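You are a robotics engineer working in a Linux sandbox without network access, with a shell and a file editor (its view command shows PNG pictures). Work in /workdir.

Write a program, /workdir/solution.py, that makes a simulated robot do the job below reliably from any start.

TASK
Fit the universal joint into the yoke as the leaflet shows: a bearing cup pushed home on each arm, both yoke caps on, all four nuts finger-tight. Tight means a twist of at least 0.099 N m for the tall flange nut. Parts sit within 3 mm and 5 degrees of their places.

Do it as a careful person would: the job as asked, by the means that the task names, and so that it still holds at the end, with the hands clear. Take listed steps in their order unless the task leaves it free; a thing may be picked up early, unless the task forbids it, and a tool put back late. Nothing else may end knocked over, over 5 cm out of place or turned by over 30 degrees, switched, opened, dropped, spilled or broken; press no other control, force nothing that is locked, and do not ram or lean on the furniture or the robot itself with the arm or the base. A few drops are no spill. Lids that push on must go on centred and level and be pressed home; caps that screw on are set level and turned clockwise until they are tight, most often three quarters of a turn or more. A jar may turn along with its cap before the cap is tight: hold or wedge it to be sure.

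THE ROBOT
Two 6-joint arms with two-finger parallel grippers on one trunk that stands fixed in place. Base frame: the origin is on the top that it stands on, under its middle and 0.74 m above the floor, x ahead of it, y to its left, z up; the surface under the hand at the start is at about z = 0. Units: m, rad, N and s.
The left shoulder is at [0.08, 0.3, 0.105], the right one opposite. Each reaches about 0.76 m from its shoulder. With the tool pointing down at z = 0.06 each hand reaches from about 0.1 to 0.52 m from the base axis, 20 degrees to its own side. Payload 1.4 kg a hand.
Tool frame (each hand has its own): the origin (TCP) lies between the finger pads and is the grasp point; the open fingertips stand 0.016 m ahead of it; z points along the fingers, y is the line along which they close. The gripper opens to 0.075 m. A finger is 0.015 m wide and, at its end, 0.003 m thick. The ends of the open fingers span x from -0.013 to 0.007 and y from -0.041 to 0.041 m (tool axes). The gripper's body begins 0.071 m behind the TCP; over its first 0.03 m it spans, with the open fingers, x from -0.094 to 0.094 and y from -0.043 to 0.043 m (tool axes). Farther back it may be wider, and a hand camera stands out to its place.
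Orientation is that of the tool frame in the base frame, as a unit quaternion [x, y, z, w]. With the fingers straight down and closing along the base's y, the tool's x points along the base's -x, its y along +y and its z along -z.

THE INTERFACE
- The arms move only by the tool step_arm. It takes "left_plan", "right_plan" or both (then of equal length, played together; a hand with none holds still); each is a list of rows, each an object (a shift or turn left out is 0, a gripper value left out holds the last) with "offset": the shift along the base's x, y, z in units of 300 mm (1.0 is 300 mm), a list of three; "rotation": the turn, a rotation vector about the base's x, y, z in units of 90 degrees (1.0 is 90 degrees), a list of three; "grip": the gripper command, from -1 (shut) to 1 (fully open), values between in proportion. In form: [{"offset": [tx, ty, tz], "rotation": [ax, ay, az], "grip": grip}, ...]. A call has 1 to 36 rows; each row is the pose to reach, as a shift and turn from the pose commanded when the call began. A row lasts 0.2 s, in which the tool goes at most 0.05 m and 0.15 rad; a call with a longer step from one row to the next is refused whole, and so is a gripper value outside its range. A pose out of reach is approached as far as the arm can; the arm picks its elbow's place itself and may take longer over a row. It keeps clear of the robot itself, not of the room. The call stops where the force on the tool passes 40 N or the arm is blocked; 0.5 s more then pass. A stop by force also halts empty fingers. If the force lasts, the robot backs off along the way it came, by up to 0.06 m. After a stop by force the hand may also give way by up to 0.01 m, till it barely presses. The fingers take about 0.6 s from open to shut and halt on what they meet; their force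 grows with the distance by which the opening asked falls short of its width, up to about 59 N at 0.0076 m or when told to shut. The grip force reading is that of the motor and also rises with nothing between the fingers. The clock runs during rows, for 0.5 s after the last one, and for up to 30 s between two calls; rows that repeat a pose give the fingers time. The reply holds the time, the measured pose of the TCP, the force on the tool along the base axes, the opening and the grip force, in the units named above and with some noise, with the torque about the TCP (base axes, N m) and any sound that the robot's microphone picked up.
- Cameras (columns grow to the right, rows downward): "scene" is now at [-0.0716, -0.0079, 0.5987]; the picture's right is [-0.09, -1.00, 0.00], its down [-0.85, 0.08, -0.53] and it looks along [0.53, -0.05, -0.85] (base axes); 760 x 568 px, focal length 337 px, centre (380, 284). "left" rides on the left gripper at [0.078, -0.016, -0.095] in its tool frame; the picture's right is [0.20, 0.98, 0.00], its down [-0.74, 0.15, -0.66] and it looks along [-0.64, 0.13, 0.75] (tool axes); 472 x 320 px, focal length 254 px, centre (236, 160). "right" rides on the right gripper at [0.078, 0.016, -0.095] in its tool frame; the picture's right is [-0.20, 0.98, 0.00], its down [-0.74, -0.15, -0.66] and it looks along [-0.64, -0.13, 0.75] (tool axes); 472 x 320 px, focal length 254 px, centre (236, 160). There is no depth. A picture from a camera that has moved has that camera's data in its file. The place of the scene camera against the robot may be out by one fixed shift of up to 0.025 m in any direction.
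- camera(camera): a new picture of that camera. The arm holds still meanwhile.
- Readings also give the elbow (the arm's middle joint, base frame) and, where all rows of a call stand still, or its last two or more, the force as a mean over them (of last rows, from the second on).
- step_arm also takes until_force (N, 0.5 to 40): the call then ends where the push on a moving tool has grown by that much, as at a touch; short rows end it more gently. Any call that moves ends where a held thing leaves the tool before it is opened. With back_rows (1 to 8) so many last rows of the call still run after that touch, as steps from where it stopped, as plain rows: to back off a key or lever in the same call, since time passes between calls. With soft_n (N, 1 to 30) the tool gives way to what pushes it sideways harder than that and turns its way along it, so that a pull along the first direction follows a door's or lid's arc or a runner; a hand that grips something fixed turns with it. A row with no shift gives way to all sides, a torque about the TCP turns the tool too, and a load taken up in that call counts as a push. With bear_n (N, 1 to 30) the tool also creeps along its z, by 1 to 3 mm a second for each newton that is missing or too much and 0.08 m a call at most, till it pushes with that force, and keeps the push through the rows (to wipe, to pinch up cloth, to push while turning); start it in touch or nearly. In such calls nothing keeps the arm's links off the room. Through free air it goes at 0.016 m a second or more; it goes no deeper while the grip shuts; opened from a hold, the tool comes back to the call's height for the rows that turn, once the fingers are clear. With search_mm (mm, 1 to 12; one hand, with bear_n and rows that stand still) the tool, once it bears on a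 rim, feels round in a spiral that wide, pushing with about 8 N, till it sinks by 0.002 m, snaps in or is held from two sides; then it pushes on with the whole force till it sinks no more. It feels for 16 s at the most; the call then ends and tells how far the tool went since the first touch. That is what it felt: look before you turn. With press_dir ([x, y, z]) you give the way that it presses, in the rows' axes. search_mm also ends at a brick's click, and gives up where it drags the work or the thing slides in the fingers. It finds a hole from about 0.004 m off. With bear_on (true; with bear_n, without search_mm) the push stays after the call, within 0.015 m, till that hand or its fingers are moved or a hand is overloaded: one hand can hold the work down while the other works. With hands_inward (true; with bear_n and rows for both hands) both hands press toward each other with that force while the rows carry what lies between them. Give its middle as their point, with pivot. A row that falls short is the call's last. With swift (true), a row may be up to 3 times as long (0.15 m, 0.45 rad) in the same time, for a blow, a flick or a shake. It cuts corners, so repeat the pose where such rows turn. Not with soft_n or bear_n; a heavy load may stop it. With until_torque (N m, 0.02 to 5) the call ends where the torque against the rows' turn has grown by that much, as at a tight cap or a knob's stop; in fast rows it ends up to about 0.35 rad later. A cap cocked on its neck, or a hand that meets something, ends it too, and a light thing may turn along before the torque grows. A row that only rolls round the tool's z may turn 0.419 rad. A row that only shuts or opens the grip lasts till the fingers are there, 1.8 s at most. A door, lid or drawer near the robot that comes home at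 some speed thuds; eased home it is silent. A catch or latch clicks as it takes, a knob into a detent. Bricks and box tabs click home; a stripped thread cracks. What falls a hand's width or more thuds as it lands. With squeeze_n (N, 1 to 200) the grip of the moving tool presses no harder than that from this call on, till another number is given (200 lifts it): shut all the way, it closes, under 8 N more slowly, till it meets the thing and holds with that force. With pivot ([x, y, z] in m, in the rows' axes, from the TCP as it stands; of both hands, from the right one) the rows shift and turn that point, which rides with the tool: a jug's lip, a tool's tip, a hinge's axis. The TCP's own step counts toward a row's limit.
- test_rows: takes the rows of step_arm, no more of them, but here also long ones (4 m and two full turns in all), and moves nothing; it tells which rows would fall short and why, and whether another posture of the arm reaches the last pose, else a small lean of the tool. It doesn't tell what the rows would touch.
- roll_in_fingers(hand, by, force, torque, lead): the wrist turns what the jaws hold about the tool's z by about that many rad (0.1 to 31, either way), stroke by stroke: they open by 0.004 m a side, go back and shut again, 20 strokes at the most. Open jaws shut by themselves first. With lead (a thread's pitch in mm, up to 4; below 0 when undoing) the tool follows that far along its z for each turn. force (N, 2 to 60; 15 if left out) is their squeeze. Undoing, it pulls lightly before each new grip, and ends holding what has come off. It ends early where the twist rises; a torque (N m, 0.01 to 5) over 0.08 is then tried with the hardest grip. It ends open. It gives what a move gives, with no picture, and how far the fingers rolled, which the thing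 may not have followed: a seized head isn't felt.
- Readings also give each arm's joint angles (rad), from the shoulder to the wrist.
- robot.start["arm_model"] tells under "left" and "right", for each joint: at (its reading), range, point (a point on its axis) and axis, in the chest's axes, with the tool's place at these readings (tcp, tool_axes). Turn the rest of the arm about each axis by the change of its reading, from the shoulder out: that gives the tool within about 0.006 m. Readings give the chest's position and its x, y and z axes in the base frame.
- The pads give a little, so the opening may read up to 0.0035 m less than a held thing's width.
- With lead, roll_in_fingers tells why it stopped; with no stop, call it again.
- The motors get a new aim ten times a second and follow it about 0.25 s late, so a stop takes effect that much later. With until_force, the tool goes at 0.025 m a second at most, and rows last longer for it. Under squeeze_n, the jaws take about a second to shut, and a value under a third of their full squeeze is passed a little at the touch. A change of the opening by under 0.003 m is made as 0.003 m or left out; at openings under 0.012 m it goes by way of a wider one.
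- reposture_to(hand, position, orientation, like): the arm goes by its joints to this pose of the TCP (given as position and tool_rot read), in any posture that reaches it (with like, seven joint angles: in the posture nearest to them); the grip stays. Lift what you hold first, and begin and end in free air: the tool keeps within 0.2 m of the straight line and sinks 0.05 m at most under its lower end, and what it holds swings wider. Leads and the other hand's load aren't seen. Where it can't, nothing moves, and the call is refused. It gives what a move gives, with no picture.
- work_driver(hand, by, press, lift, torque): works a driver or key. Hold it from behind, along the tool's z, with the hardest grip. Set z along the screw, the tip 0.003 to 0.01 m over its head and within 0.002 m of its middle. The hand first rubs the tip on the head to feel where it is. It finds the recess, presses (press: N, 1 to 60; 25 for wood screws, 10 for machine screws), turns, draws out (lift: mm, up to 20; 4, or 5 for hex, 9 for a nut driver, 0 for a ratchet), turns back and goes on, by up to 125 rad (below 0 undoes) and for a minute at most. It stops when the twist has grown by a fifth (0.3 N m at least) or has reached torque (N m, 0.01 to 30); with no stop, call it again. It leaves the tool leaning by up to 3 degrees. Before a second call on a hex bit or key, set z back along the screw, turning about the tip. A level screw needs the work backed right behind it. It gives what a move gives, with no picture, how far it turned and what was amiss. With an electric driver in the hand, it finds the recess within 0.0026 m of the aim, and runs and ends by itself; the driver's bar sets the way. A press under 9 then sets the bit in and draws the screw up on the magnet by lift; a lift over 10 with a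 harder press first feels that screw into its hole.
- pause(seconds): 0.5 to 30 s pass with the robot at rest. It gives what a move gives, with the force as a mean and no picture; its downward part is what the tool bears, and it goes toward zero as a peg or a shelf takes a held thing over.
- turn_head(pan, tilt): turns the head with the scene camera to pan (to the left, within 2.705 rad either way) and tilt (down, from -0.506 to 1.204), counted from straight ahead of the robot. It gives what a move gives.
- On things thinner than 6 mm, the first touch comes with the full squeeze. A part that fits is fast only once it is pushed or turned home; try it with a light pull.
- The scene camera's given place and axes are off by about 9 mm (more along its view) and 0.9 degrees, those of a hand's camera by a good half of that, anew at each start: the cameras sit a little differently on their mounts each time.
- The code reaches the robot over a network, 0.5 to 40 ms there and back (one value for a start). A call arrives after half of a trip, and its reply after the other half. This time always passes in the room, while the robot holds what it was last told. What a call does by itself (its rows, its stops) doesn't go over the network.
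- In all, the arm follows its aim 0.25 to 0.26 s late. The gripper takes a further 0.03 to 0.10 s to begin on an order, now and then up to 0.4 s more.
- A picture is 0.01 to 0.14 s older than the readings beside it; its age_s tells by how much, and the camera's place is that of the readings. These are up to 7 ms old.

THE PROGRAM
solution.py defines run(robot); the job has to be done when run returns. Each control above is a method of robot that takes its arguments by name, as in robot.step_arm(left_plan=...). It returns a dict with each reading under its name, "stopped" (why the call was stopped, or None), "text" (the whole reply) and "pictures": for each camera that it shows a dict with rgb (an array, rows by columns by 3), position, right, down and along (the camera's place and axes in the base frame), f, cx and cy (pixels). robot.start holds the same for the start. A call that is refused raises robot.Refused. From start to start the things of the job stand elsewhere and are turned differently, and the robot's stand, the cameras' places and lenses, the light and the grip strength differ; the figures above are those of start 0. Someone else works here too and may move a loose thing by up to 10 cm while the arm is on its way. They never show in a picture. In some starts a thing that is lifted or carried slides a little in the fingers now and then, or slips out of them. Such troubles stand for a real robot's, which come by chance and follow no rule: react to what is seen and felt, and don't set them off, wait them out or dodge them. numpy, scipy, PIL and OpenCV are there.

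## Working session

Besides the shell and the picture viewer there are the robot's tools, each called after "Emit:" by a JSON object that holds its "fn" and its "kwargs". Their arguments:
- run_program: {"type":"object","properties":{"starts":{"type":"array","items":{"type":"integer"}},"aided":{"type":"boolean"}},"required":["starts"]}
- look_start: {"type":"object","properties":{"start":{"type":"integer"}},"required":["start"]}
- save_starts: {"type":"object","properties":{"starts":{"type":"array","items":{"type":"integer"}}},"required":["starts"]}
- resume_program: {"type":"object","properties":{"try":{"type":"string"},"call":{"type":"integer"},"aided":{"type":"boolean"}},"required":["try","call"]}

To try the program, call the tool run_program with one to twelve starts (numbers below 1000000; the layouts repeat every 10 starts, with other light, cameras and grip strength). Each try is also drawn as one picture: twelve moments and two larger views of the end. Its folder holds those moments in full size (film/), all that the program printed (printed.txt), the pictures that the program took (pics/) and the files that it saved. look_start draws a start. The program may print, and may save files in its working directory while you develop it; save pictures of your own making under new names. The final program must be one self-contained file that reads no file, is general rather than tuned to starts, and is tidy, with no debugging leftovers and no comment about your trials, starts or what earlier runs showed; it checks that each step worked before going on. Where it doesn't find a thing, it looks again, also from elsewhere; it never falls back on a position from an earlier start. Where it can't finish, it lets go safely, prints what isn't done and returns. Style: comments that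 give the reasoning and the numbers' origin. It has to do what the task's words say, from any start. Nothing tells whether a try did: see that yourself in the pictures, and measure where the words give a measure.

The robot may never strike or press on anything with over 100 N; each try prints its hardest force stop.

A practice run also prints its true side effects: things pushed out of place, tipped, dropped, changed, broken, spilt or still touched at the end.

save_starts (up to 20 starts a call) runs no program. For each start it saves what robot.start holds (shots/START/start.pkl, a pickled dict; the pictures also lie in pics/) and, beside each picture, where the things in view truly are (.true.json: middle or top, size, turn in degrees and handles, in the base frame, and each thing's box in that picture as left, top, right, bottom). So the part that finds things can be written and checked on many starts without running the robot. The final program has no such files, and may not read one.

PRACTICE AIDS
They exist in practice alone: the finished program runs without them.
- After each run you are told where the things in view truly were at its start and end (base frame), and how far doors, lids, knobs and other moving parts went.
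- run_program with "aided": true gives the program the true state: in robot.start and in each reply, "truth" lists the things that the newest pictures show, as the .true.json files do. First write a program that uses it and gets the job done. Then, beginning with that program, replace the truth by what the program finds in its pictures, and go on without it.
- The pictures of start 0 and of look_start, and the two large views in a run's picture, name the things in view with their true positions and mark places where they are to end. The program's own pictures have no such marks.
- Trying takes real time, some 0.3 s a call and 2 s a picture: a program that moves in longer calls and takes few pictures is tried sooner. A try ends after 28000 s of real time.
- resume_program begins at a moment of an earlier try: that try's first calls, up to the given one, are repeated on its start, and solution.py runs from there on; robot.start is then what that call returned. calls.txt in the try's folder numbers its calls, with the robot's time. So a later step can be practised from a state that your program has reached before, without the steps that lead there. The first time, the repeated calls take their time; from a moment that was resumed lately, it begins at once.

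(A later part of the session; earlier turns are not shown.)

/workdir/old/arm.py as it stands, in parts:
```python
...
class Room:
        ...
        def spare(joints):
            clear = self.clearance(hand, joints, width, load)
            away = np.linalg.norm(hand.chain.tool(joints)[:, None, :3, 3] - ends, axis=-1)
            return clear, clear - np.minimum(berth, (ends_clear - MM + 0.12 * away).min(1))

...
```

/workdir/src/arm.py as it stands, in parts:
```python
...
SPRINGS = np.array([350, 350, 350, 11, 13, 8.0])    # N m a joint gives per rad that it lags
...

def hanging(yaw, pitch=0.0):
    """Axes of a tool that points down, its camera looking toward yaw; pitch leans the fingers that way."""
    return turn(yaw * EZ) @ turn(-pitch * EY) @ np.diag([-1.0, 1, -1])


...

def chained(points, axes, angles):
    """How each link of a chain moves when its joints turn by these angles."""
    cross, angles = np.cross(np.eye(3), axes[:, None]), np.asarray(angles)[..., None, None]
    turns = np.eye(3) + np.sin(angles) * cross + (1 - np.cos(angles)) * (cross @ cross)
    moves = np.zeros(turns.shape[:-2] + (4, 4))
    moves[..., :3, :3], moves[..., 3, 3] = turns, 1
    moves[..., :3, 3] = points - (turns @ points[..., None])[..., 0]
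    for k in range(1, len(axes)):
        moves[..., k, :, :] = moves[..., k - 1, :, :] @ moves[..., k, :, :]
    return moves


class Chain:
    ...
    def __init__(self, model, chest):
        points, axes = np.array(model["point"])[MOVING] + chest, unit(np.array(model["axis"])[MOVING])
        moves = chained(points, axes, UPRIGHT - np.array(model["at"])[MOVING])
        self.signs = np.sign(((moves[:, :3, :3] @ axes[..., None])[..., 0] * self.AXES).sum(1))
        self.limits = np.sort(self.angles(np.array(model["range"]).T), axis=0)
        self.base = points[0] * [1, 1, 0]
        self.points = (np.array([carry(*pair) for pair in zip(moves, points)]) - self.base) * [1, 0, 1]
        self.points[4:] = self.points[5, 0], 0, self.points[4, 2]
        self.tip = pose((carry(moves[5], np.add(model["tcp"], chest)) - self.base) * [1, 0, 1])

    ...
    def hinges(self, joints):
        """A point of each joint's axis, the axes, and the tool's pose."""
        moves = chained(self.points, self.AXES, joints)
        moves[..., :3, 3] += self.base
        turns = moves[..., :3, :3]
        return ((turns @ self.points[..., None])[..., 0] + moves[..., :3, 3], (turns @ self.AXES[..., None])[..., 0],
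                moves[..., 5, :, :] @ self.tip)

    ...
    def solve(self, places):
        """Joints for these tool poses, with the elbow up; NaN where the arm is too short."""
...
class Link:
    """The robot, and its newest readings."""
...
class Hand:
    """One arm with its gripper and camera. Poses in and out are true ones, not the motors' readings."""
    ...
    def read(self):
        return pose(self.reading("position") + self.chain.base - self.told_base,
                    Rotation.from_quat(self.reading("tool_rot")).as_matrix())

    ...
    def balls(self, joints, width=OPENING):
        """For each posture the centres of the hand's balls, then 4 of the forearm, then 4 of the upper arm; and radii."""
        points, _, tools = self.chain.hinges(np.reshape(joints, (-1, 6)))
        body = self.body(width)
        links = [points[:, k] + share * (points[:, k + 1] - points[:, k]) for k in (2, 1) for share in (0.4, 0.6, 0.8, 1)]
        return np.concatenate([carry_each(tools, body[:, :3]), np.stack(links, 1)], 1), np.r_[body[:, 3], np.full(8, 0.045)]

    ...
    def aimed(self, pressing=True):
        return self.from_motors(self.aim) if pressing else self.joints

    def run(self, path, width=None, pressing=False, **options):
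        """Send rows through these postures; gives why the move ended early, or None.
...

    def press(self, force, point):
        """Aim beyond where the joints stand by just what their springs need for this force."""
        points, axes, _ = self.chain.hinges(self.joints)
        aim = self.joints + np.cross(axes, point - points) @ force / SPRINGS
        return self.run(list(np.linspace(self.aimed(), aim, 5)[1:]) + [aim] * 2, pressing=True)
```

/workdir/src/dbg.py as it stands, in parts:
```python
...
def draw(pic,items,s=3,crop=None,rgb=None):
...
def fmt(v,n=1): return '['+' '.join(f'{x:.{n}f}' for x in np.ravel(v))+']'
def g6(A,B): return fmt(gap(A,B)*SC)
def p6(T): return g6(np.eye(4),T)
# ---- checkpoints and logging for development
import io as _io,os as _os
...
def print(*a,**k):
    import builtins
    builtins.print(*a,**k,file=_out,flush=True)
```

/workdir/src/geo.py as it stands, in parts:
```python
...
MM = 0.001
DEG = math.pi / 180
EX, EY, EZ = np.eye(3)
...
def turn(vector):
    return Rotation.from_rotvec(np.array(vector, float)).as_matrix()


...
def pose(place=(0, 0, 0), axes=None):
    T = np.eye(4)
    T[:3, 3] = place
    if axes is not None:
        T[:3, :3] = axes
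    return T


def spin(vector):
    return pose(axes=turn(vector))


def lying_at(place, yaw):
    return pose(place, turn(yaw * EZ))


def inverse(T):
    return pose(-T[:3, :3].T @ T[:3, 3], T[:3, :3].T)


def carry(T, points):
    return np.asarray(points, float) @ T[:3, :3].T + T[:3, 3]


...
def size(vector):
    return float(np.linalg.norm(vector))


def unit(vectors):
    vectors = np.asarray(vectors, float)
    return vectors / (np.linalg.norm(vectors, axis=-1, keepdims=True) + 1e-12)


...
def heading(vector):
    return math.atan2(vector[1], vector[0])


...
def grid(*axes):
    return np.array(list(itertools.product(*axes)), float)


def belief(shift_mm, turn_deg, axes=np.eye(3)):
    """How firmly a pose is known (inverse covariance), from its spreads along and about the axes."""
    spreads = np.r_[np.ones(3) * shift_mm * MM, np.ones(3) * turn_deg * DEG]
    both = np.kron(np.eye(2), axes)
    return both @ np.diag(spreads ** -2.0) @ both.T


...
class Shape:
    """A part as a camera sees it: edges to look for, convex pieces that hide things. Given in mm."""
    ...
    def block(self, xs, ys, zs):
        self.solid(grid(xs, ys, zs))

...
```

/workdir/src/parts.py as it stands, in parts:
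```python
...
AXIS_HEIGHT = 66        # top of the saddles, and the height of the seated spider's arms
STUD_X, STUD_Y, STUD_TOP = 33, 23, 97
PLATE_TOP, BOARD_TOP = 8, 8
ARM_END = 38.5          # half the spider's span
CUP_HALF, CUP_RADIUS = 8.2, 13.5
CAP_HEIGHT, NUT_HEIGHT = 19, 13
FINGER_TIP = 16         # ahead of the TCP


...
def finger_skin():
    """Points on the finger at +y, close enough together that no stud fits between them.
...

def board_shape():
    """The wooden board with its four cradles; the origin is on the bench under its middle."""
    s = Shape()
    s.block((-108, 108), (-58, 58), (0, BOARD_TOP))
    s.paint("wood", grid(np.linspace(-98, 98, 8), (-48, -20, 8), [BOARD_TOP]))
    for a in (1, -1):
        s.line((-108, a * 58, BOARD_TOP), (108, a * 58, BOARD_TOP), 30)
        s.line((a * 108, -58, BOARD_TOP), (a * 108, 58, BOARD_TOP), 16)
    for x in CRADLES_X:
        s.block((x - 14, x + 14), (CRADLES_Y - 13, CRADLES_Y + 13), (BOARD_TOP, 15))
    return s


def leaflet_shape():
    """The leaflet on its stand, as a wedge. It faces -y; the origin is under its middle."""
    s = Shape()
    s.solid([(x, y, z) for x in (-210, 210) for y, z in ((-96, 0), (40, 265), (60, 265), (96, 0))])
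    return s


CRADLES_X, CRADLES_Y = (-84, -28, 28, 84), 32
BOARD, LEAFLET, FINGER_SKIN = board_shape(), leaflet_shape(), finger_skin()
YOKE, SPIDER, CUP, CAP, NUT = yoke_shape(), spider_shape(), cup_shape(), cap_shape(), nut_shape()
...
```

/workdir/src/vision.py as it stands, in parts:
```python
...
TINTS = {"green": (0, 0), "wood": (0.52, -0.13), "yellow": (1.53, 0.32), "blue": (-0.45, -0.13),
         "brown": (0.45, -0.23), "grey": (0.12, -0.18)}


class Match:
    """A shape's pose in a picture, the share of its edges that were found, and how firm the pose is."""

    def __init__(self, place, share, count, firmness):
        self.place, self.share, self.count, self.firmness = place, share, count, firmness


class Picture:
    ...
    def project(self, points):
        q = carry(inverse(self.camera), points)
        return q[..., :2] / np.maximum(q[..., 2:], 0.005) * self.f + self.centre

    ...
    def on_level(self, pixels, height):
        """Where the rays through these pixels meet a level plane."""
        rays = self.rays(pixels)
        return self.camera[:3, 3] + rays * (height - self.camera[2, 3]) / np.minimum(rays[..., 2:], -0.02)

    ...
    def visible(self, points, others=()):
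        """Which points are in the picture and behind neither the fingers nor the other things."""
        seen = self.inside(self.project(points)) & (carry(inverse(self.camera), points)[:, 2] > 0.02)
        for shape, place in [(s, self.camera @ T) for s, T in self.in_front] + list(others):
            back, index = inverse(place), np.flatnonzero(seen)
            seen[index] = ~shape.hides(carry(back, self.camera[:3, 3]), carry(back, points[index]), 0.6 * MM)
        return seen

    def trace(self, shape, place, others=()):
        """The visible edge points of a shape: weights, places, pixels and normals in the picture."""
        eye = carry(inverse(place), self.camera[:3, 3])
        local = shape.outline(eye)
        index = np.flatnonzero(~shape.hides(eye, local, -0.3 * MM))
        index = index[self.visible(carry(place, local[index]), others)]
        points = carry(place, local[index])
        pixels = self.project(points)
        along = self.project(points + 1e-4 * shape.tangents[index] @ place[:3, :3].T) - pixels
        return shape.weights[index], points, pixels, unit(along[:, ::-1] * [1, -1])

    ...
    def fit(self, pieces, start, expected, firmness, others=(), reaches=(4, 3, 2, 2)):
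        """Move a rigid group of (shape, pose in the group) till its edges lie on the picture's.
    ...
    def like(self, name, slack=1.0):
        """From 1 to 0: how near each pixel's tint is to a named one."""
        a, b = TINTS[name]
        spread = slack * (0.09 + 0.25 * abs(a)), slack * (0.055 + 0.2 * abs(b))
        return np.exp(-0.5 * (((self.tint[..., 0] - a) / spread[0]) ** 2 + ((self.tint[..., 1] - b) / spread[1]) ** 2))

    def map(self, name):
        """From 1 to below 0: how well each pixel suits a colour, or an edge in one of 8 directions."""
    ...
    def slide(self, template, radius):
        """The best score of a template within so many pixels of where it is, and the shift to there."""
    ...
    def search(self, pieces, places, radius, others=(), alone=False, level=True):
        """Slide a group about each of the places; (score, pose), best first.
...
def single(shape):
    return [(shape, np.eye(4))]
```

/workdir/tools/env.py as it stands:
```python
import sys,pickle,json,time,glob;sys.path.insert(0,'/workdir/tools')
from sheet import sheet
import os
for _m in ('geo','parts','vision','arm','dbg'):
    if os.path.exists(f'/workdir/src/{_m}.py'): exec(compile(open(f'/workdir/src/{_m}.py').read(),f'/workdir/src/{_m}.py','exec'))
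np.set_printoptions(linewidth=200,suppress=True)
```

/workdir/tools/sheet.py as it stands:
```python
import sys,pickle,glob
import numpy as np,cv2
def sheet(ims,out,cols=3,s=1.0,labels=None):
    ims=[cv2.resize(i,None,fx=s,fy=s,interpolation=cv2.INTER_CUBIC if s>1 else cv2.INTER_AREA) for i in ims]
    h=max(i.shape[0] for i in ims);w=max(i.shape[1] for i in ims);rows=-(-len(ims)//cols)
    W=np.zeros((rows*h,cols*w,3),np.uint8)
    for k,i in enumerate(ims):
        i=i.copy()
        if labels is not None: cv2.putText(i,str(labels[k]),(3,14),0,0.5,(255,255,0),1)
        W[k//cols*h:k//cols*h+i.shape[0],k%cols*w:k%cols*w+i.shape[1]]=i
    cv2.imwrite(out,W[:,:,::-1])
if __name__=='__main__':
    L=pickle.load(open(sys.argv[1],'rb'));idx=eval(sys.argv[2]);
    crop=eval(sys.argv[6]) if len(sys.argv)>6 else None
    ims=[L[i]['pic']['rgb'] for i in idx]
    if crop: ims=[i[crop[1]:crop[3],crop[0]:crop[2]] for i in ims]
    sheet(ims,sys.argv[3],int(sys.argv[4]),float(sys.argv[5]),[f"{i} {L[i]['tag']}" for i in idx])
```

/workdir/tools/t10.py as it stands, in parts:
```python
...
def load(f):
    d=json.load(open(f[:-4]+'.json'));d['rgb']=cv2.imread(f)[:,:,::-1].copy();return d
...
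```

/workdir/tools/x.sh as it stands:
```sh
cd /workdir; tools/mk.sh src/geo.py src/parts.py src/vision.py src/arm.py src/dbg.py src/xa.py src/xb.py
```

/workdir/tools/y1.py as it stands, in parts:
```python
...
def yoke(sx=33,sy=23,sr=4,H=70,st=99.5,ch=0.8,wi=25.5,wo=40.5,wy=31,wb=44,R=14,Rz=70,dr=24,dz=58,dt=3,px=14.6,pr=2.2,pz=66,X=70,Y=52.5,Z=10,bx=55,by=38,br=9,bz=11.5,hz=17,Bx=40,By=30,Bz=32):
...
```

```bash
cd /workdir && python3 - <<'EOF'
s=open('src/parts.py').read()
i=s.index('def board_shape():');j=s.index('def leaflet_shape():')
s=s[:i]+'''def cradle_shape():
    """The rails that a cup lies between on the parts board, in the cup's frame."""
    s = Shape()
    s.block((-13, 13), (-14, 14), (-22, -6.5))
    return s


'''+s[j:]
s=s.replace('''CRADLES_X, CRADLES_Y = (-84, -28, 28, 84), 32
BOARD, LEAFLET, FINGER_SKIN = board_shape(), leaflet_shape(), finger_skin()''','''CRADLE, LEAFLET, FINGER_SKIN = cradle_shape(), leaflet_shape(), finger_skin()''')
s=s.replace('PLATE_TOP, BOARD_TOP = 8, 8\n','PLATE_TOP = 8           # the parts board is as thick\n')
s=s.replace('FINGER_TIP = 16         # ahead of the TCP\n','')
open('src/parts.py','w').write(s)

s=open('src/arm.py').read()
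i=s.index('def hanging(');j=s.index('def chained(')
fn=s[i:j]
s=s[:i]+s[j:]
s=s.replace('''        self.base = points[0] * [1, 1, 0]
''','''        self.limits[0, 2] = 0.35        # at 0.24 rad the arm is straight, and small moves take the elbow far
        self.base = points[0] * [1, 1, 0]
''')
s=s.replace('''    def press(self, force, point):
        """Aim beyond where the joints stand by just what their springs need for this force."""
        points, axes, _ = self.chain.hinges(self.joints)
        aim = self.joints + np.cross(axes, point - points) @ force / SPRINGS
        return self.run(list(np.linspace(self.aimed(), aim, 5)[1:]) + [aim] * 2, pressing=True)
''','''    def press(self, place, force):
        """Press with the fingertips: aim beyond the pose by what each joint's spring needs for its share."""
        joints = self.chain.solve(place)
        points, axes, _ = self.chain.hinges(joints)
        aim = joints + np.cross(axes, carry(place, FINGER_SKIN[0] * EZ) - points) @ force / SPRINGS
        return self.run(list(np.linspace(self.aimed(), aim, 6)[1:]) + [aim] * 2, pressing=True)
''')
open('src/arm.py','w').write(s)

s=open('src/vision.py').read()
s=s.replace('''    def trace(self, shape, place, others=()):''','''    def cover(self, solids=(), berth=0.0, balls=()):
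        """Which pixels are covered by these (shape, pose), grown by the berth, or by these (centre, radius)."""
        mask, back = np.zeros(self.light.shape, np.uint8), inverse(self.camera)
        hulls = [carry(place, corners)[:, None] + berth * BALL for shape, place in solids for corners, _ in shape.pieces]
        for hull in hulls + [centre + radius * BALL for centre, radius in balls]:
            hull = hull.reshape(-1, 3)
            if carry(back, hull)[:, 2].max() > 0.02:
                cv2.fillConvexPoly(mask, cv2.convexHull(self.project(hull).round().astype(np.int32)), 1)
        return mask > 0

    def fingers(self):
        return [(shape, self.camera @ T) for shape, T in self.in_front]

    def trace(self, shape, place, others=()):''')
s=s.replace('for shape, place in [(s, self.camera @ T) for s, T in self.in_front] + list(others):','for shape, place in self.fingers() + list(others):')
s=s.replace('''class Match:''','''BALL = unit(np.delete(grid(*[(-1, 0, 1)] * 3), 13, axis=0))     # 26 points of a unit ball


class Match:''').replace('(0.12, -0.18)}\n\n\nBALL','(0.12, -0.18)}\nBALL')
open('src/vision.py','w').write(s)
EOF
cat > src/kinds.py <<'EOF'


# ---------------------------------------------------------------- how the parts lie and are held

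def hanging(yaw, pitch=0.0):
    """Axes of a tool that points down, its camera looking toward yaw; pitch leans the fingers that way."""
    return turn(yaw * EZ) @ turn(-pitch * EY) @ np.diag([-1.0, 1, -1])


def finger_points(width):
    one = FINGER_SKIN + width / 2 * EY
    return np.vstack([one, one * [1, -1, 1]])


class Grasps:
    """Poses of the tool in a part's frame, the part's width between the pads, and what speaks against each."""

    def __init__(self, entries):
        self.poses, self.widths, self.costs = (np.array(column, float) for column in zip(*entries))

    def tilted(self, angle):
        """The same with the part turned about the line between the pads."""
        return Grasps(zip([spin(angle * T[:3, 1]) @ T for T in self.poses], self.widths, self.costs))


def pinches(yaw, contacts, pitches=range(0, 360, 10), spots=((0, 12), (3.5, 12.6), (-3.5, 12.6))):
    """Tool poses that put a spot of the pads, 3 to 4 mm inside their edge, on a point of the part."""
    return [pose(np.array(contact) * MM - axes @ (x, 0, z) * MM, axes) for contact in contacts for x, z in spots
            for axes in (hanging(yaw * DEG, pitch * DEG) for pitch in pitches)]


def cup_grasps():
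    """The pads touch a cup along a line; under 5 mm of it the cup would tip in them."""
    line = np.outer(np.linspace(-CUP_HALF, CUP_HALF - 2.6, 70), EX) * MM       # a point each 0.2 mm
    for T in pinches(0, [(x, 0, 0) for x in (-6.3, -2, 3)]):
        x, _, z = carry(inverse(T), line).T / MM
        covered = 0.2 * np.sum((np.abs(x) < 7) & (z < 15.8))
        if covered > 5:
            yield T, 2 * CUP_RADIUS * MM, 6 / covered - 0.4


def cap_grasps():
    """Across the bridge or a leg; or end to end, which leaves the fingers only 4 mm a side to spare."""
    for T in pinches(0, [(0, 0, 6.3), (19, 0, 3), (-19, 0, 3)]):
        yield T, 16 * MM, 0.0
    for T in pinches(90, [(0, 0, 0)]):
        yield T, 66 * MM, 0.8


def nut_grasps():
    """By two flats, or less well by two corners; 1.5 mm above the middle the tips stay off the flange."""
    for yaw, width, cost in ((0, 13, 0.0), (90, 15, 1.0)):
        for T in pinches(yaw, [(0, 0, 1.5)]):
            yield T, width * MM, cost + 0.3 * (1 + T[2, 2])


def spider_grasps():
    """Only a leaning pad's corner gets down to the hub between two arms."""
    for pitch in (35, 40, 45):
        for T in pinches(45, [(-0.7, -0.7, 3)], [pitch], [(7, 15.8)]):
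            yield T, 34 * MM, abs(pitch - 40) / 20


def pushes():
    """Poses of the shut fingers with their tips, and nothing else, against the plane x = 0 from behind."""
    skin = finger_points(0)
    for lean, azimuth, twist in grid((0, 20, 40, 55, 65, 80), range(0, 360, 30), range(0, 360, 30)) * DEG:
        axes = turn(azimuth * EX) @ hanging(0, math.pi / 2 - lean) @ turn(twist * EZ)
        points = skin @ axes.T
        foremost = points[:, 0] > points[:, 0].max() - 0.5 * MM
        if skin[foremost, 2].min() > 15 * MM:
            yield pose(-points[foremost].mean(0), axes), 0.0, 0.0


class Kind:
    """A kind of part. Each rest is (turn vector in degrees, height in mm, degrees of yaw after which it repeats)."""

    def __init__(self, name, shape, area, symmetries, rests, grasps):
        self.name, self.shape, self.area = name, shape, area * MM * MM     # what it covers of the bench
        self.symmetries, self.grasps = np.array(symmetries), Grasps(grasps)
        self.rests = [(pose(height * MM * EZ, turn(np.array(vector) * DEG)), period * DEG) for vector, height, period in rests]


def turns_about(axis, count):
    return [spin(2 * math.pi * k / count * axis) for k in range(count)]


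SPIDERS = Kind("spider", SPIDER, 2800, [a @ b for a in turns_about(EZ, 4) for b in turns_about(EX, 2)],
               [((0, 0, 0), 12, 90)], spider_grasps())
CUPS = Kind("cup", CUP, 700, turns_about(EX, 24),
            [((0, 0, 0), CUP_RADIUS, 360), ((0, -90, 0), CUP_HALF, 15), ((0, 90, 0), CUP_HALF, 15)], cup_grasps())
CAPS = Kind("cap", CAP, 1700, turns_about(EZ, 2),
            [((0, 0, 0), CAP_HEIGHT / 2, 180), ((180, 0, 0), CAP_HEIGHT / 2, 180), ((90, 0, 0), 8, 360)], cap_grasps())
NUTS = Kind("nut", NUT, 280, turns_about(EZ, 6),
            [((0, 0, 0), NUT_HEIGHT / 2, 60), ((180, 0, 0), NUT_HEIGHT / 2, 60), ((90, 0, 0), 7, 360)], nut_grasps())
KINDS, PUSHES = (SPIDERS, CAPS, CUPS, NUTS), Grasps(pushes())
EOF
cat > src/bench.py <<'EOF'


# ---------------------------------------------------------------- the bench

CELL = 0.004
MAP_CORNER, MAP_CELLS = np.array([-0.5, -1.0]), (350, 500)      # all that the arms can reach
UNSEEN, GREEN, WOOD, PLATE, DARK, LIGHT = range(6)              # the last two: something lies there
AXIS = pose(AXIS_HEIGHT * MM * EZ)


def opened(mask, pixels):
    """The mask without what is narrower than so many pixels."""
    return cv2.morphologyEx(mask.astype(np.uint8), cv2.MORPH_OPEN, np.ones((pixels, pixels), np.uint8)) > 0


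def grown(mask, pixels):
    return cv2.dilate(mask.astype(np.uint8), np.ones((2 * pixels + 1,) * 2, np.uint8)) > 0


def distance_from(mask):
    """Each cell's distance from the marked ones, below 0 among them."""
    outside, inside = (cv2.distanceTransform(m.astype(np.uint8), cv2.DIST_L2, 5) for m in (~mask, mask))
    return np.clip(outside - inside, -500, 500) * CELL


def column_distance(beside, above):
    return np.hypot(np.maximum(beside, 0), np.maximum(above, 0)) + np.minimum(np.maximum(beside, above), 0)


class Thing:
    def __init__(self, kind, place):
        self.kind, self.place = kind, place


class Bench:
    """What stands and lies round the robot, as the pictures have shown it.

    All places count from the yoke as the scene camera first showed it; each hand is tied to that.
    """

    def __init__(self, yoke):
        self.yoke, self.leaflet = yoke, []
        self.fitted, self.loose = [], []        # things in the yoke, and those that were seen from close by
        self.cells = np.dstack([*(np.indices(MAP_CELLS) * CELL + MAP_CORNER[:, None, None]),
                                np.full(MAP_CELLS, PLATE_TOP * MM)])
        self.labels, self.walls = np.full(MAP_CELLS, UNSEEN, np.uint8), np.zeros(MAP_CELLS, bool)
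        self.layers = []

    def index(self, points):
        return tuple(np.clip(((points[..., :2] - MAP_CORNER) / CELL + 0.5).astype(int), 0, np.array(MAP_CELLS) - 1).T)

    def near(self, point, radius):
        return np.linalg.norm(self.cells[..., :2] - point[:2], axis=-1) < radius

    def assembly(self, without=None):
        return [(YOKE, self.yoke)] + [(thing.kind.shape, thing.place) for thing in self.fitted if thing is not without]

    def sample(self, picture, image):
        """An image's value at each cell; 0 where the cell is out of view or seen too flatly."""
        offsets = self.cells - picture.camera[:3, 3]
        values = cv2.remap(image.astype(np.uint8), picture.project(self.cells).astype(np.float32), None, cv2.INTER_NEAREST)
        return values * (np.linalg.norm(offsets, axis=-1) < -2.6 * offsets[..., 2]) * (offsets @ picture.camera[:3, 2] > 0.02)

    # ---- tall things

    def find_furniture(self, pictures, robot):
        """The leaflet and the walls from the scene camera's pictures; robot: balls that cover it."""
        def gather(kind_of_pixel, solids):
            found = np.zeros(MAP_CELLS, np.uint8)
            for picture in pictures:
                values = self.sample(picture, (1 + kind_of_pixel(picture)) * ~picture.cover(solids, 0.012, robot))
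                found = np.where(found > 0, found, values)
            return found        # 0 unseen, 1 no, 2 yes

        # The leaflet's foot is a straight edge, 420 mm long, with bench in front of it and past both ends.
        bare = np.array([0, -1, 1], np.float32)[gather(lambda picture: picture.map("ground") > -0.2, self.assembly())]
        around, best = self.cells[..., :2] - self.yoke[:2, 3], 0.75
        for yaw in np.arange(0, 360, 2) * DEG:
            u, v = np.moveaxis(np.dstack(np.indices((131, 131)) - 65) * CELL / MM @ turn(yaw * EZ)[:2, :2], 2, 0)
            zones = [(abs(u) < 205) & (abs(v - 14) < 12), (abs(u) < 205) & (abs(v + 14) < 12),
                     (abs(abs(u) - 228) < 14) & (abs(v - 10) < 8)]
            kernel = sum(share * zone / zone.sum() for share, zone in zip((-0.4, 0.3, 0.3), zones))
            behind = around @ turn(yaw * EZ)[:2, 1] > 0.7 * np.linalg.norm(around, axis=-1)
            scores = cv2.filter2D(bare, -1, kernel) * behind * (np.linalg.norm(around, axis=-1) < 0.5)
            if scores.max() > best - 0.2 * (not self.leaflet):
                best, foot = scores.max(), self.cells[np.unravel_index(scores.argmax(), MAP_CELLS)] * [1, 1, 0]
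                self.leaflet = [(LEAFLET, lying_at(foot, yaw) @ pose(-LEAFLET.corners[:, 1].min() * EY))]
        # Whatever else is wide and pale may be a wall. What is hidden is taken to be like the nearest cell seen.
        pale = gather(lambda picture: (picture.like("grey", 1.6) > 0.4) & (picture.light > 0.55), self.assembly() + self.leaflet)
        nearest = ndimage.distance_transform_edt(pale == 0, return_distances=False, return_indices=True)
        self.walls = opened(pale[tuple(nearest)] == 2, 20)
        self.refresh()

    # ---- low things

    def chart(self, picture):
        """Enter what a picture shows: bare bench, and blobs small enough to be a part."""
        grounds = np.array([picture.like("green", 1.3), picture.like("wood"), picture.like("blue")])
        labels = (GREEN + grounds.argmax(0)).astype(np.uint8)
        # Bright metal mirrors the colour it lies on, but it stands out from the light around it.
        pixels_a_mm = picture.f * MM / picture.camera[2, 3]
        usual = cv2.medianBlur(np.clip(picture.light * 80, 0, 255).astype(np.uint8), 2 * int(20 * pixels_a_mm) + 1) / 80
        odd = (grounds.max(0) < 0.3) | (picture.light < 0.3) | (np.abs(picture.light - usual) > 0.3 * usual + 0.05)
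        stroke = max(2, int(2.5 * pixels_a_mm))
        odd = ~opened(~opened(odd, 2), stroke)
        upper = Shape()
        upper.pieces = YOKE.pieces[1:]      # a part may lie on the plate
        hidden = picture.cover([(upper, self.yoke)] + self.assembly()[1:], 0.002) | picture.cover(self.leaflet, 0.006)
        known = picture.cover([(thing.kind.shape, thing.place) for thing in self.loose], 0.006)
        cut = picture.cover(picture.fingers(), 0.002)
        cut[:2], cut[-2:], cut[:, :2], cut[:, -2:] = True, True, True, True
        count, blobs, boxes, middles = cv2.connectedComponentsWithStats(
            opened(odd & ~hidden & ~known & ~cut, stroke + 1).astype(np.uint8))
        depths = carry(inverse(picture.camera), picture.on_level(middles, 0.008))[:, 2]
        unsure = boxes[:, 2:4].max(1) * depths / picture.f > 0.11      # the spider is the widest part, 77 mm
        unsure[blobs[grown(cut, 2)]], unsure[0] = True, False
        labels[blobs > 0] = np.where(picture.light < 0.75, DARK, LIGHT)[blobs > 0]
        labels[hidden | known | cut | grown(unsure[blobs], stroke)] = UNSEEN
        seen = self.sample(picture, labels)
        self.labels = np.where(seen > 0, seen, self.labels)
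        self.refresh()

    def clear_round(self, thing):
        """From now on the thing's own shape stands for it, and for its blob."""
        close = self.near(thing.place[:3, 3], thing.kind.shape.reach + 0.03)
        close[close] = thing.kind.shape.distance(carry(inverse(thing.place), self.cells[close])) < 0.02
        ground = np.isin(self.labels, (GREEN, WOOD, PLATE))
        nearest = ndimage.distance_transform_edt(~ground, return_distances=False, return_indices=True)
        self.labels[close] = self.labels[tuple(nearest)][close]
        self.refresh()

    def refresh(self):
        """Distances from the walls, from the board, and from where a part does or may lie (27 mm at most)."""
        low = opened(self.labels == UNSEEN, 3) | (self.labels >= DARK)
        self.layers = [(distance_from(self.walls) - 0.015, 9.0), (distance_from(low), 0.027),
                       (distance_from(opened(self.labels == WOOD, 4)), PLATE_TOP * MM)]

    def support(self, point):
        """The height of what a part lies on there."""
        on_plate = (np.abs(carry(inverse(self.yoke), point)[:2]) < YOKE.pieces[0][0].max(0)[:2]).all()
        around = self.labels[self.near(point, 0.03)]
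        return PLATE_TOP * MM * bool(on_plate or np.sum(around == WOOD) > np.sum(around == GREEN))

    def glimpses(self, kind):
        """Each blob's middle, and how unlike that kind of part it is."""
        count, blobs = cv2.connectedComponents(grown(self.labels >= DARK, 1).astype(np.uint8))
        for k in range(1, count):
            cells = (blobs == k) & (self.labels >= DARK)
            if cells.sum() >= 4:
                light = np.mean(self.labels[cells] == LIGHT)
                shade = light if kind is CAPS else max(0.0, 1 - 4 * light)
                yield self.cells[cells].mean(0), abs(math.log(cells.sum() * CELL ** 2 / kind.area)) + 1.5 * shade

    def identify(self, picture, point):
        """The part that a close picture shows at about this point, or None."""
        others = self.assembly()
        radius = int(0.022 * picture.f / size(point - picture.camera[:3, 3]))
        best, best_merit = None, 1.0
        for kind in KINDS:
            for rest, period in kind.rests:
                places = [lying_at([*point[:2], self.support(point)], yaw) @ rest for yaw in np.arange(0, period, 15 * DEG)]
                for _, start in picture.search(single(kind.shape), places, radius, others, alone=True)[:2]:
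                    match = picture.fit(single(kind.shape), start, start, belief([5, 5, 3], [1.5, 1.5, 10]), others)
                    template = picture.template(single(kind.shape), match.place, others, alone=True)
                    merit = match.share + 2 * picture.slide(template, 1)[0] if match.count > 30 else 0
                    if merit > best_merit:
                        best, best_merit = Thing(kind, match.place), merit
        return best

    # ---- room

    def distance(self, points, without=None):
        """How far each point is from the bench and from all on it. What is known less well counts as nearer."""
        room, cells = points[:, 2].copy(), self.index(points)
        for beside, top in self.layers:
            room = np.minimum(room, column_distance(beside[cells], points[:, 2] - top))
        solids = [(*solid, 0.0) for solid in self.assembly(without)] + [(*solid, 0.008) for solid in self.leaflet]
        for thing in self.loose:
            if thing is not without:
                solids.append((thing.kind.shape, thing.place, 0.002))
            if thing.kind is CUPS and thing.place[2, 3] > 0.019:
                solids.append((CRADLE, lying_at(thing.place[:3, 3], heading(thing.place[:3, 0])), 0.0))
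        for shape, place, doubt in solids:
            near = np.flatnonzero(np.linalg.norm(points - place[:3, 3], axis=1) - shape.reach - doubt < np.minimum(room, 0.09))
            room[near] = np.minimum(room[near], shape.distance(carry(inverse(place), points[near])) - doubt)
        return room


def find_yoke(picture):
    """The best match of the yoke round any yellow blob (its rest for the spider), or None."""
    _, _, boxes, middles = cv2.connectedComponentsWithStats((picture.like("yellow", 1.3) > 0.4).astype(np.uint8))
    found = []
    for middle in middles[1:][boxes[1:, 4] > 30]:
        point = picture.on_level(middle, (AXIS_HEIGHT - 12) * MM) * [1, 1, 0]
        if size(point) < 0.8:
            found += picture.search(single(YOKE), [lying_at(point, yaw * DEG) for yaw in range(-180, 0, 6)], 8)[:1]
    score, start = max(found, key=lambda entry: entry[0], default=(0, None))
    if score < 0.12:
        return None
    return picture.fit(single(YOKE), start, start, belief([20, 20, 15], [0.5, 0.5, 10]), reaches=(4, 3, 3, 2, 2)).place
EOF
sed -i "s/for _m in ('geo','parts','vision','arm','dbg'):/for _m in ('geo','parts','vision','kinds','arm','bench','plan','job','draw'):/" tools/env.py
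python3 - <<'EOF'
s=open('/workdir/src/dbg.py').read()
i=s.index('# ---- checkpoints')
open('/workdir/src/draw.py','w').write(s[:i]+'''
def mapimg(b,s=2):
    pal=np.array([(0,0,0),(40,140,60),(200,160,90),(40,60,200),(255,0,255),(255,255,0)],np.uint8)
    im=pal[b.labels];im[b.walls]=im[b.walls]//2+110
    im=cv2.resize(im,None,fx=s,fy=s,interpolation=cv2.INTER_NEAREST)
    for sh,T in b.assembly()+b.leaflet+[(t.kind.shape,t.place) for t in b.loose]:
        for c,_ in sh.pieces[:1 if sh is YOKE else 99]:
            p=((carry(T,c)[:,:2]-MAP_CORNER)/CELL+0.5)*s
            cv2.polylines(im,[cv2.convexHull(p[:,::-1].round().astype(np.int32))],True,(255,255,255),1)
    return im[::-1,::-1].copy()
''')
EOF
cat > tools/t11.py <<'EOF'
exec(open('/workdir/tools/env.py').read())
class R: Refused=KeyError
ims=[]
for n in eval(sys.argv[1]):
  st=pickle.load(open(f'shots/{n}/start.pkl','rb')); r=R(); r.start=st; L=Link(r);hs=[Hand(L,s) for s in('right','left')]
  tr=json.load(open(glob.glob(f'shots/{n}/pics/*scene*.true.json')[0]))['things']
  t=time.time();pic=Picture(st['pictures']['scene']);Y=find_yoke(pic);W=lying_at(Y[:3,3]*[1,1,0],heading(Y[:3,0]));pic.camera=W@inverse(Y)@pic.camera
  b=Bench(W);robot=[(c,r+0.03) for h in hs for c,r in zip(h.balls(h.joints)[0][0],h.balls(h.joints)[1])]
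  t1=time.time();b.find_furniture([pic],robot);t2=time.time();b.chart(pic)
  sh=W[:2,3]-pickle.load(open('v/lay.pkl','rb'))[n%10][:2,3]
  lf=[x for x in tr if 'joint leaflet' in x['name']]
  e=[(x['name'].split()[-1],min((size(p[:2]-sh-x['centre'][:2]),m) for p,m in b.glimpses(k))) for k in KINDS for x in tr if x['name'].split()[-1]==k.name]
  print(n,'yoke',g6(W,Y),'leaflet',fmt((b.leaflet[0][1][:2,3]-sh-lf[0]['centre'][:2])*1e3,0)+f" {heading(b.leaflet[0][1][:3,0])/DEG-lf[0]['yaw']:.0f}" if b.leaflet and lf else None,len(list(b.glimpses(NUTS))),' '.join(f'{a[:3]}{d*1e3:.0f}/{m:.1f}' for a,(d,m) in e),f'{t1-t:.1f} {t2-t1:.1f} {time.time()-t2:.1f}')
  ims.append(mapimg(b)[40:560,150:900])
sheet(ims[:6],'v/a.png',3,0.85,eval(sys.argv[1]))
EOF
python3 tools/t11.py 'range(10)'
```

```text
0 yoke [0.0 0.0 0.8 0.3 -0.1 -0.0] leaflet [-3 -3] -2 21 spi4/0.0 cap5/0.4 cap5/0.3 cup25/1.2 cup10/1.1 cup25/0.8 cup34/0.8 nut6/0.7 nut5/0.5 nut5/0.7 nut12/0.9 1.5 3.3 0.3
1 yoke [0.0 0.0 -7.3 0.1 0.3 0.0] leaflet [-8 -1] -0 17 spi5/0.0 cap5/0.4 cap5/0.7 cup10/0.7 cup33/0.2 cup23/0.2 cup79/0.2 nut8/0.0 nut6/0.0 nut6/0.7 2.9 5.0 0.2
2 yoke [0.0 0.0 17.7 -0.1 0.1 -0.0] leaflet [-9 4] -0 18 spi5/0.2 cap6/0.5 cap6/0.3 cup13/0.6 cup14/1.0 cup45/1.0 nut36/0.2 nut5/0.0 nut7/0.2 nut9/0.1 1.3 3.1 0.2
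3 yoke [0.0 0.0 0.1 0.2 0.1 -0.0] leaflet [-5 -3] -1 13 spi264/2.2 cap8/0.4 cap11/0.6 cup139/0.8 cup179/0.8 cup226/0.8 cup231/1.5 nut282/0.1 nut10/0.1 nut11/0.1 nut210/0.1 2.2 3.2 0.2
4 yoke [0.0 0.0 27.0 0.1 0.1 0.0] leaflet [-5 7] -0 16 spi6/0.1 cap5/0.3 cap9/0.1 cup12/1.5 cup12/0.5 cup15/0.7 cup13/0.5 nut151/0.4 nut3/0.3 nut3/0.5 nut7/0.1 1.6 3.3 0.2
5 yoke [0.0 0.0 4.1 -0.4 -0.1 0.0] leaflet [-8 4] -0 25 spi2/0.0 cap186/1.0 cap3/0.2 cup13/1.4 cup18/0.6 cup14/1.5 cup9/2.0 nut7/1.3 nut3/0.2 nut5/0.1 nut5/0.0 2.4 3.4 0.4
6 yoke [0.0 0.0 12.6 -1.0 0.1 -0.0] leaflet None 16 spi0/0.1 cap4/0.4 cap5/0.4 cup17/0.6 cup18/0.6 cup19/0.5 cup10/2.5 nut7/0.3 nut7/0.0 nut4/0.3 nut7/0.6 1.5 3.4 0.2
7 yoke [0.0 0.0 -3.7 0.2 0.3 0.0] leaflet [-5 -1] -1 17 spi2/0.1 cap1/0.0 cap3/0.2 cup11/0.8 cup13/0.7 cup5/0.8 nut6/0.0 nut3/0.2 nut3/0.7 nut6/0.6 1.5 3.4 0.2
8 yoke [0.0 0.0 1.6 -0.3 0.4 -0.0] leaflet [-10 -0] -1 18 spi2/0.0 cap3/0.2 cap1/0.1 cup13/0.8 cup12/0.7 cup19/1.7 cup19/1.1 nut7/0.0 nut5/0.0 nut7/0.0 nut7/0.2 1.5 3.7 0.2
9 yoke [0.0 0.0 8.1 -0.7 0.1 -0.0] leaflet [-9 18] 1 16 spi3/0.0 cap5/0.2 cap4/0.3 cup19/0.6 cup15/1.6 cup22/1.1 nut6/0.0 nut6/0.1 nut8/0.0 1.6 3.3 0.2
```

View /workdir/v/a.png

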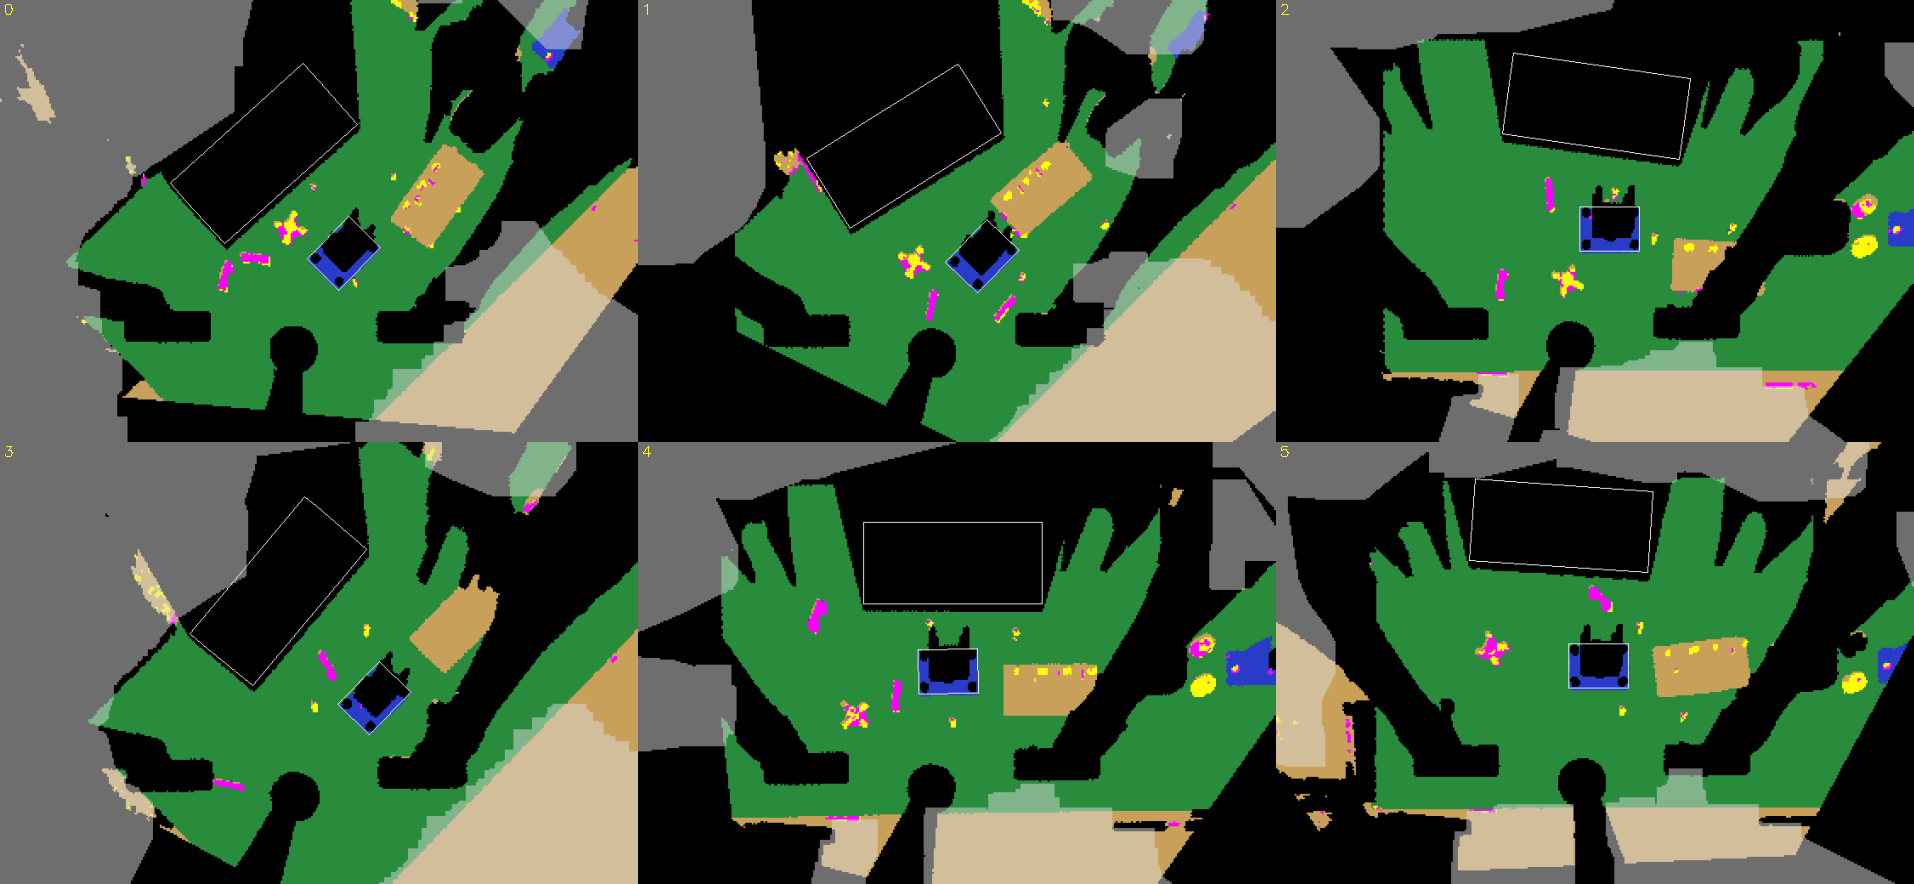

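```bash
cd /workdir && cat > tools/t12.py <<'EOF'
exec(open('/workdir/tools/env.py').read())
LAY=pickle.load(open('v/lay.pkl','rb'))
ims=[]
for n in range(40):
  st=pickle.load(open(f'shots/{n}/start.pkl','rb'));pic=Picture(st['pictures']['scene'])
  Y=LAY[n%10]; out=''
  for name,pts in (('left',grid([-0.68,-0.64],np.arange(-0.2,0.3,0.03),[0])),('back',grid(np.arange(-0.55,0.1,0.03),[0.58,0.62],[0])),('floor',grid(np.arange(0.0,0.7,0.03),[-0.42,-0.5,-0.6],[0]))):
    px=pic.project(carry(Y,pts));px=px[pic.inside(px)].astype(int)
    if len(px)>4:
        v=np.c_[pic.tint[px[:,1],px[:,0]],pic.light[px[:,1],px[:,0]]];out+=f' {name} {fmt(np.median(v,0),2)}'
  print(n,out)
  if n in(0,3,4,5,19,26):
    t=pic.tint
    ims+=[st['pictures']['scene']['rgb'],cv2.applyColorMap((np.clip(t[...,0]/0.6,0,1)*255).astype(np.uint8),cv2.COLORMAP_JET)[:,:,::-1]]
sheet(ims,'v/a.png',4,0.55)
EOF
python3 tools/t12.py
```

```text
0  left [0.16 -0.16 1.14] back [0.14 -0.16 1.48] floor [0.26 -0.12 0.95]
1  back [0.11 -0.18 0.59] floor [0.26 -0.12 0.84]
2  back [0.14 -0.18 1.39] floor [0.24 -0.13 1.11]
3  back [0.13 -0.17 1.61] floor [0.27 -0.12 0.80]
4  back [0.16 -0.18 1.43] floor [0.25 -0.13 1.07]
5  left [0.20 -0.16 0.76] back [0.12 -0.18 1.28] floor [0.24 -0.13 0.86]
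6  back [0.11 -0.17 1.50] floor [0.24 -0.13 1.01]
7  left [0.08 -0.18 0.78] back [0.15 -0.16 1.51] floor [0.24 -0.13 0.95]
8  left [0.07 -0.20 0.68] back [0.15 -0.17 1.52] floor [0.23 -0.13 1.03]
9  back [0.14 -0.17 1.73] floor [0.24 -0.12 0.95]
10  back [0.14 -0.16 1.48] floor [0.26 -0.11 1.11]
11  back [0.11 -0.18 0.65] floor [0.26 -0.12 0.85]
12  left [0.16 -0.17 1.22] back [0.15 -0.17 1.59] floor [0.23 -0.13 1.01]
13  back [0.14 -0.16 1.57] floor [0.27 -0.12 0.67]
14  left [0.08 -0.20 0.65] back [0.13 -0.19 2.06] floor [0.24 -0.13 0.91]
15  left [0.09 -0.19 0.64] back [0.13 -0.18 1.34] floor [0.24 -0.12 0.90]
16  left [0.16 -0.17 1.18] back [0.15 -0.17 1.54] floor [0.24 -0.12 1.03]
17  left [0.06 -0.19 0.66] back [0.14 -0.17 1.55] floor [0.25 -0.12 0.89]
18  left [0.07 -0.18 1.46] back [0.14 -0.17 1.67] floor [0.23 -0.12 0.95]
19  left [0.13 -0.18 0.66] back [0.14 -0.17 1.62] floor [0.25 -0.13 1.06]
20  back [0.14 -0.17 1.63] floor [0.25 -0.12 0.81]
21  back [0.12 -0.18 0.58] floor [0.25 -0.12 1.09]
22  left [0.17 -0.18 1.13] back [0.15 -0.18 1.46] floor [0.25 -0.13 0.92]
23  left [0.16 -0.16 1.23] back [0.15 -0.16 1.63] floor [0.27 -0.12 0.77]
24  left [0.06 -0.19 1.92] back [0.14 -0.18 1.41] floor [0.24 -0.12 0.99]
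25  left [0.11 -0.19 0.68] back [0.15 -0.18 1.52]
26  left [0.15 -0.17 1.10] back [0.13 -0.17 1.46] floor [0.24 -0.13 1.03]
27  left [0.11 -0.17 1.17] back [0.14 -0.16 1.51] floor [0.24 -0.12 0.95]
28  left [0.07 -0.20 1.58] back [0.14 -0.17 1.59] floor [0.24 -0.13 0.94]
29  left [0.14 -0.17 1.14] back [0.15 -0.17 1.58] floor [0.23 -0.12 0.97]
30  back [0.15 -0.16 1.57] floor [0.24 -0.12 1.20]
31  back [0.10 -0.18 0.50] floor [0.26 -0.12 0.90]
32  left [0.20 -0.16 0.79] back [0.14 -0.17 1.38] floor [0.25 -0.12 0.93]
33  back [0.13 -0.17 1.65] floor [0.28 -0.12 0.72]
34  left [0.13 -0.18 0.79] back [0.15 -0.18 1.60] floor [0.24 -0.12 1.03]
35  left [0.10 -0.20 0.63] back [0.13 -0.17 1.36]
36  back [0.11 -0.17 1.40] floor [0.25 -0.12 0.99]
37  left [0.09 -0.19 0.59] back [0.15 -0.16 1.44]
38  left [0.10 -0.19 0.78] back [0.15 -0.17 1.56] floor [0.24 -0.12 0.88]
39  left [0.16 -0.16 1.10] back [0.14 -0.16 1.52] floor [0.25 -0.12 0.97]
```

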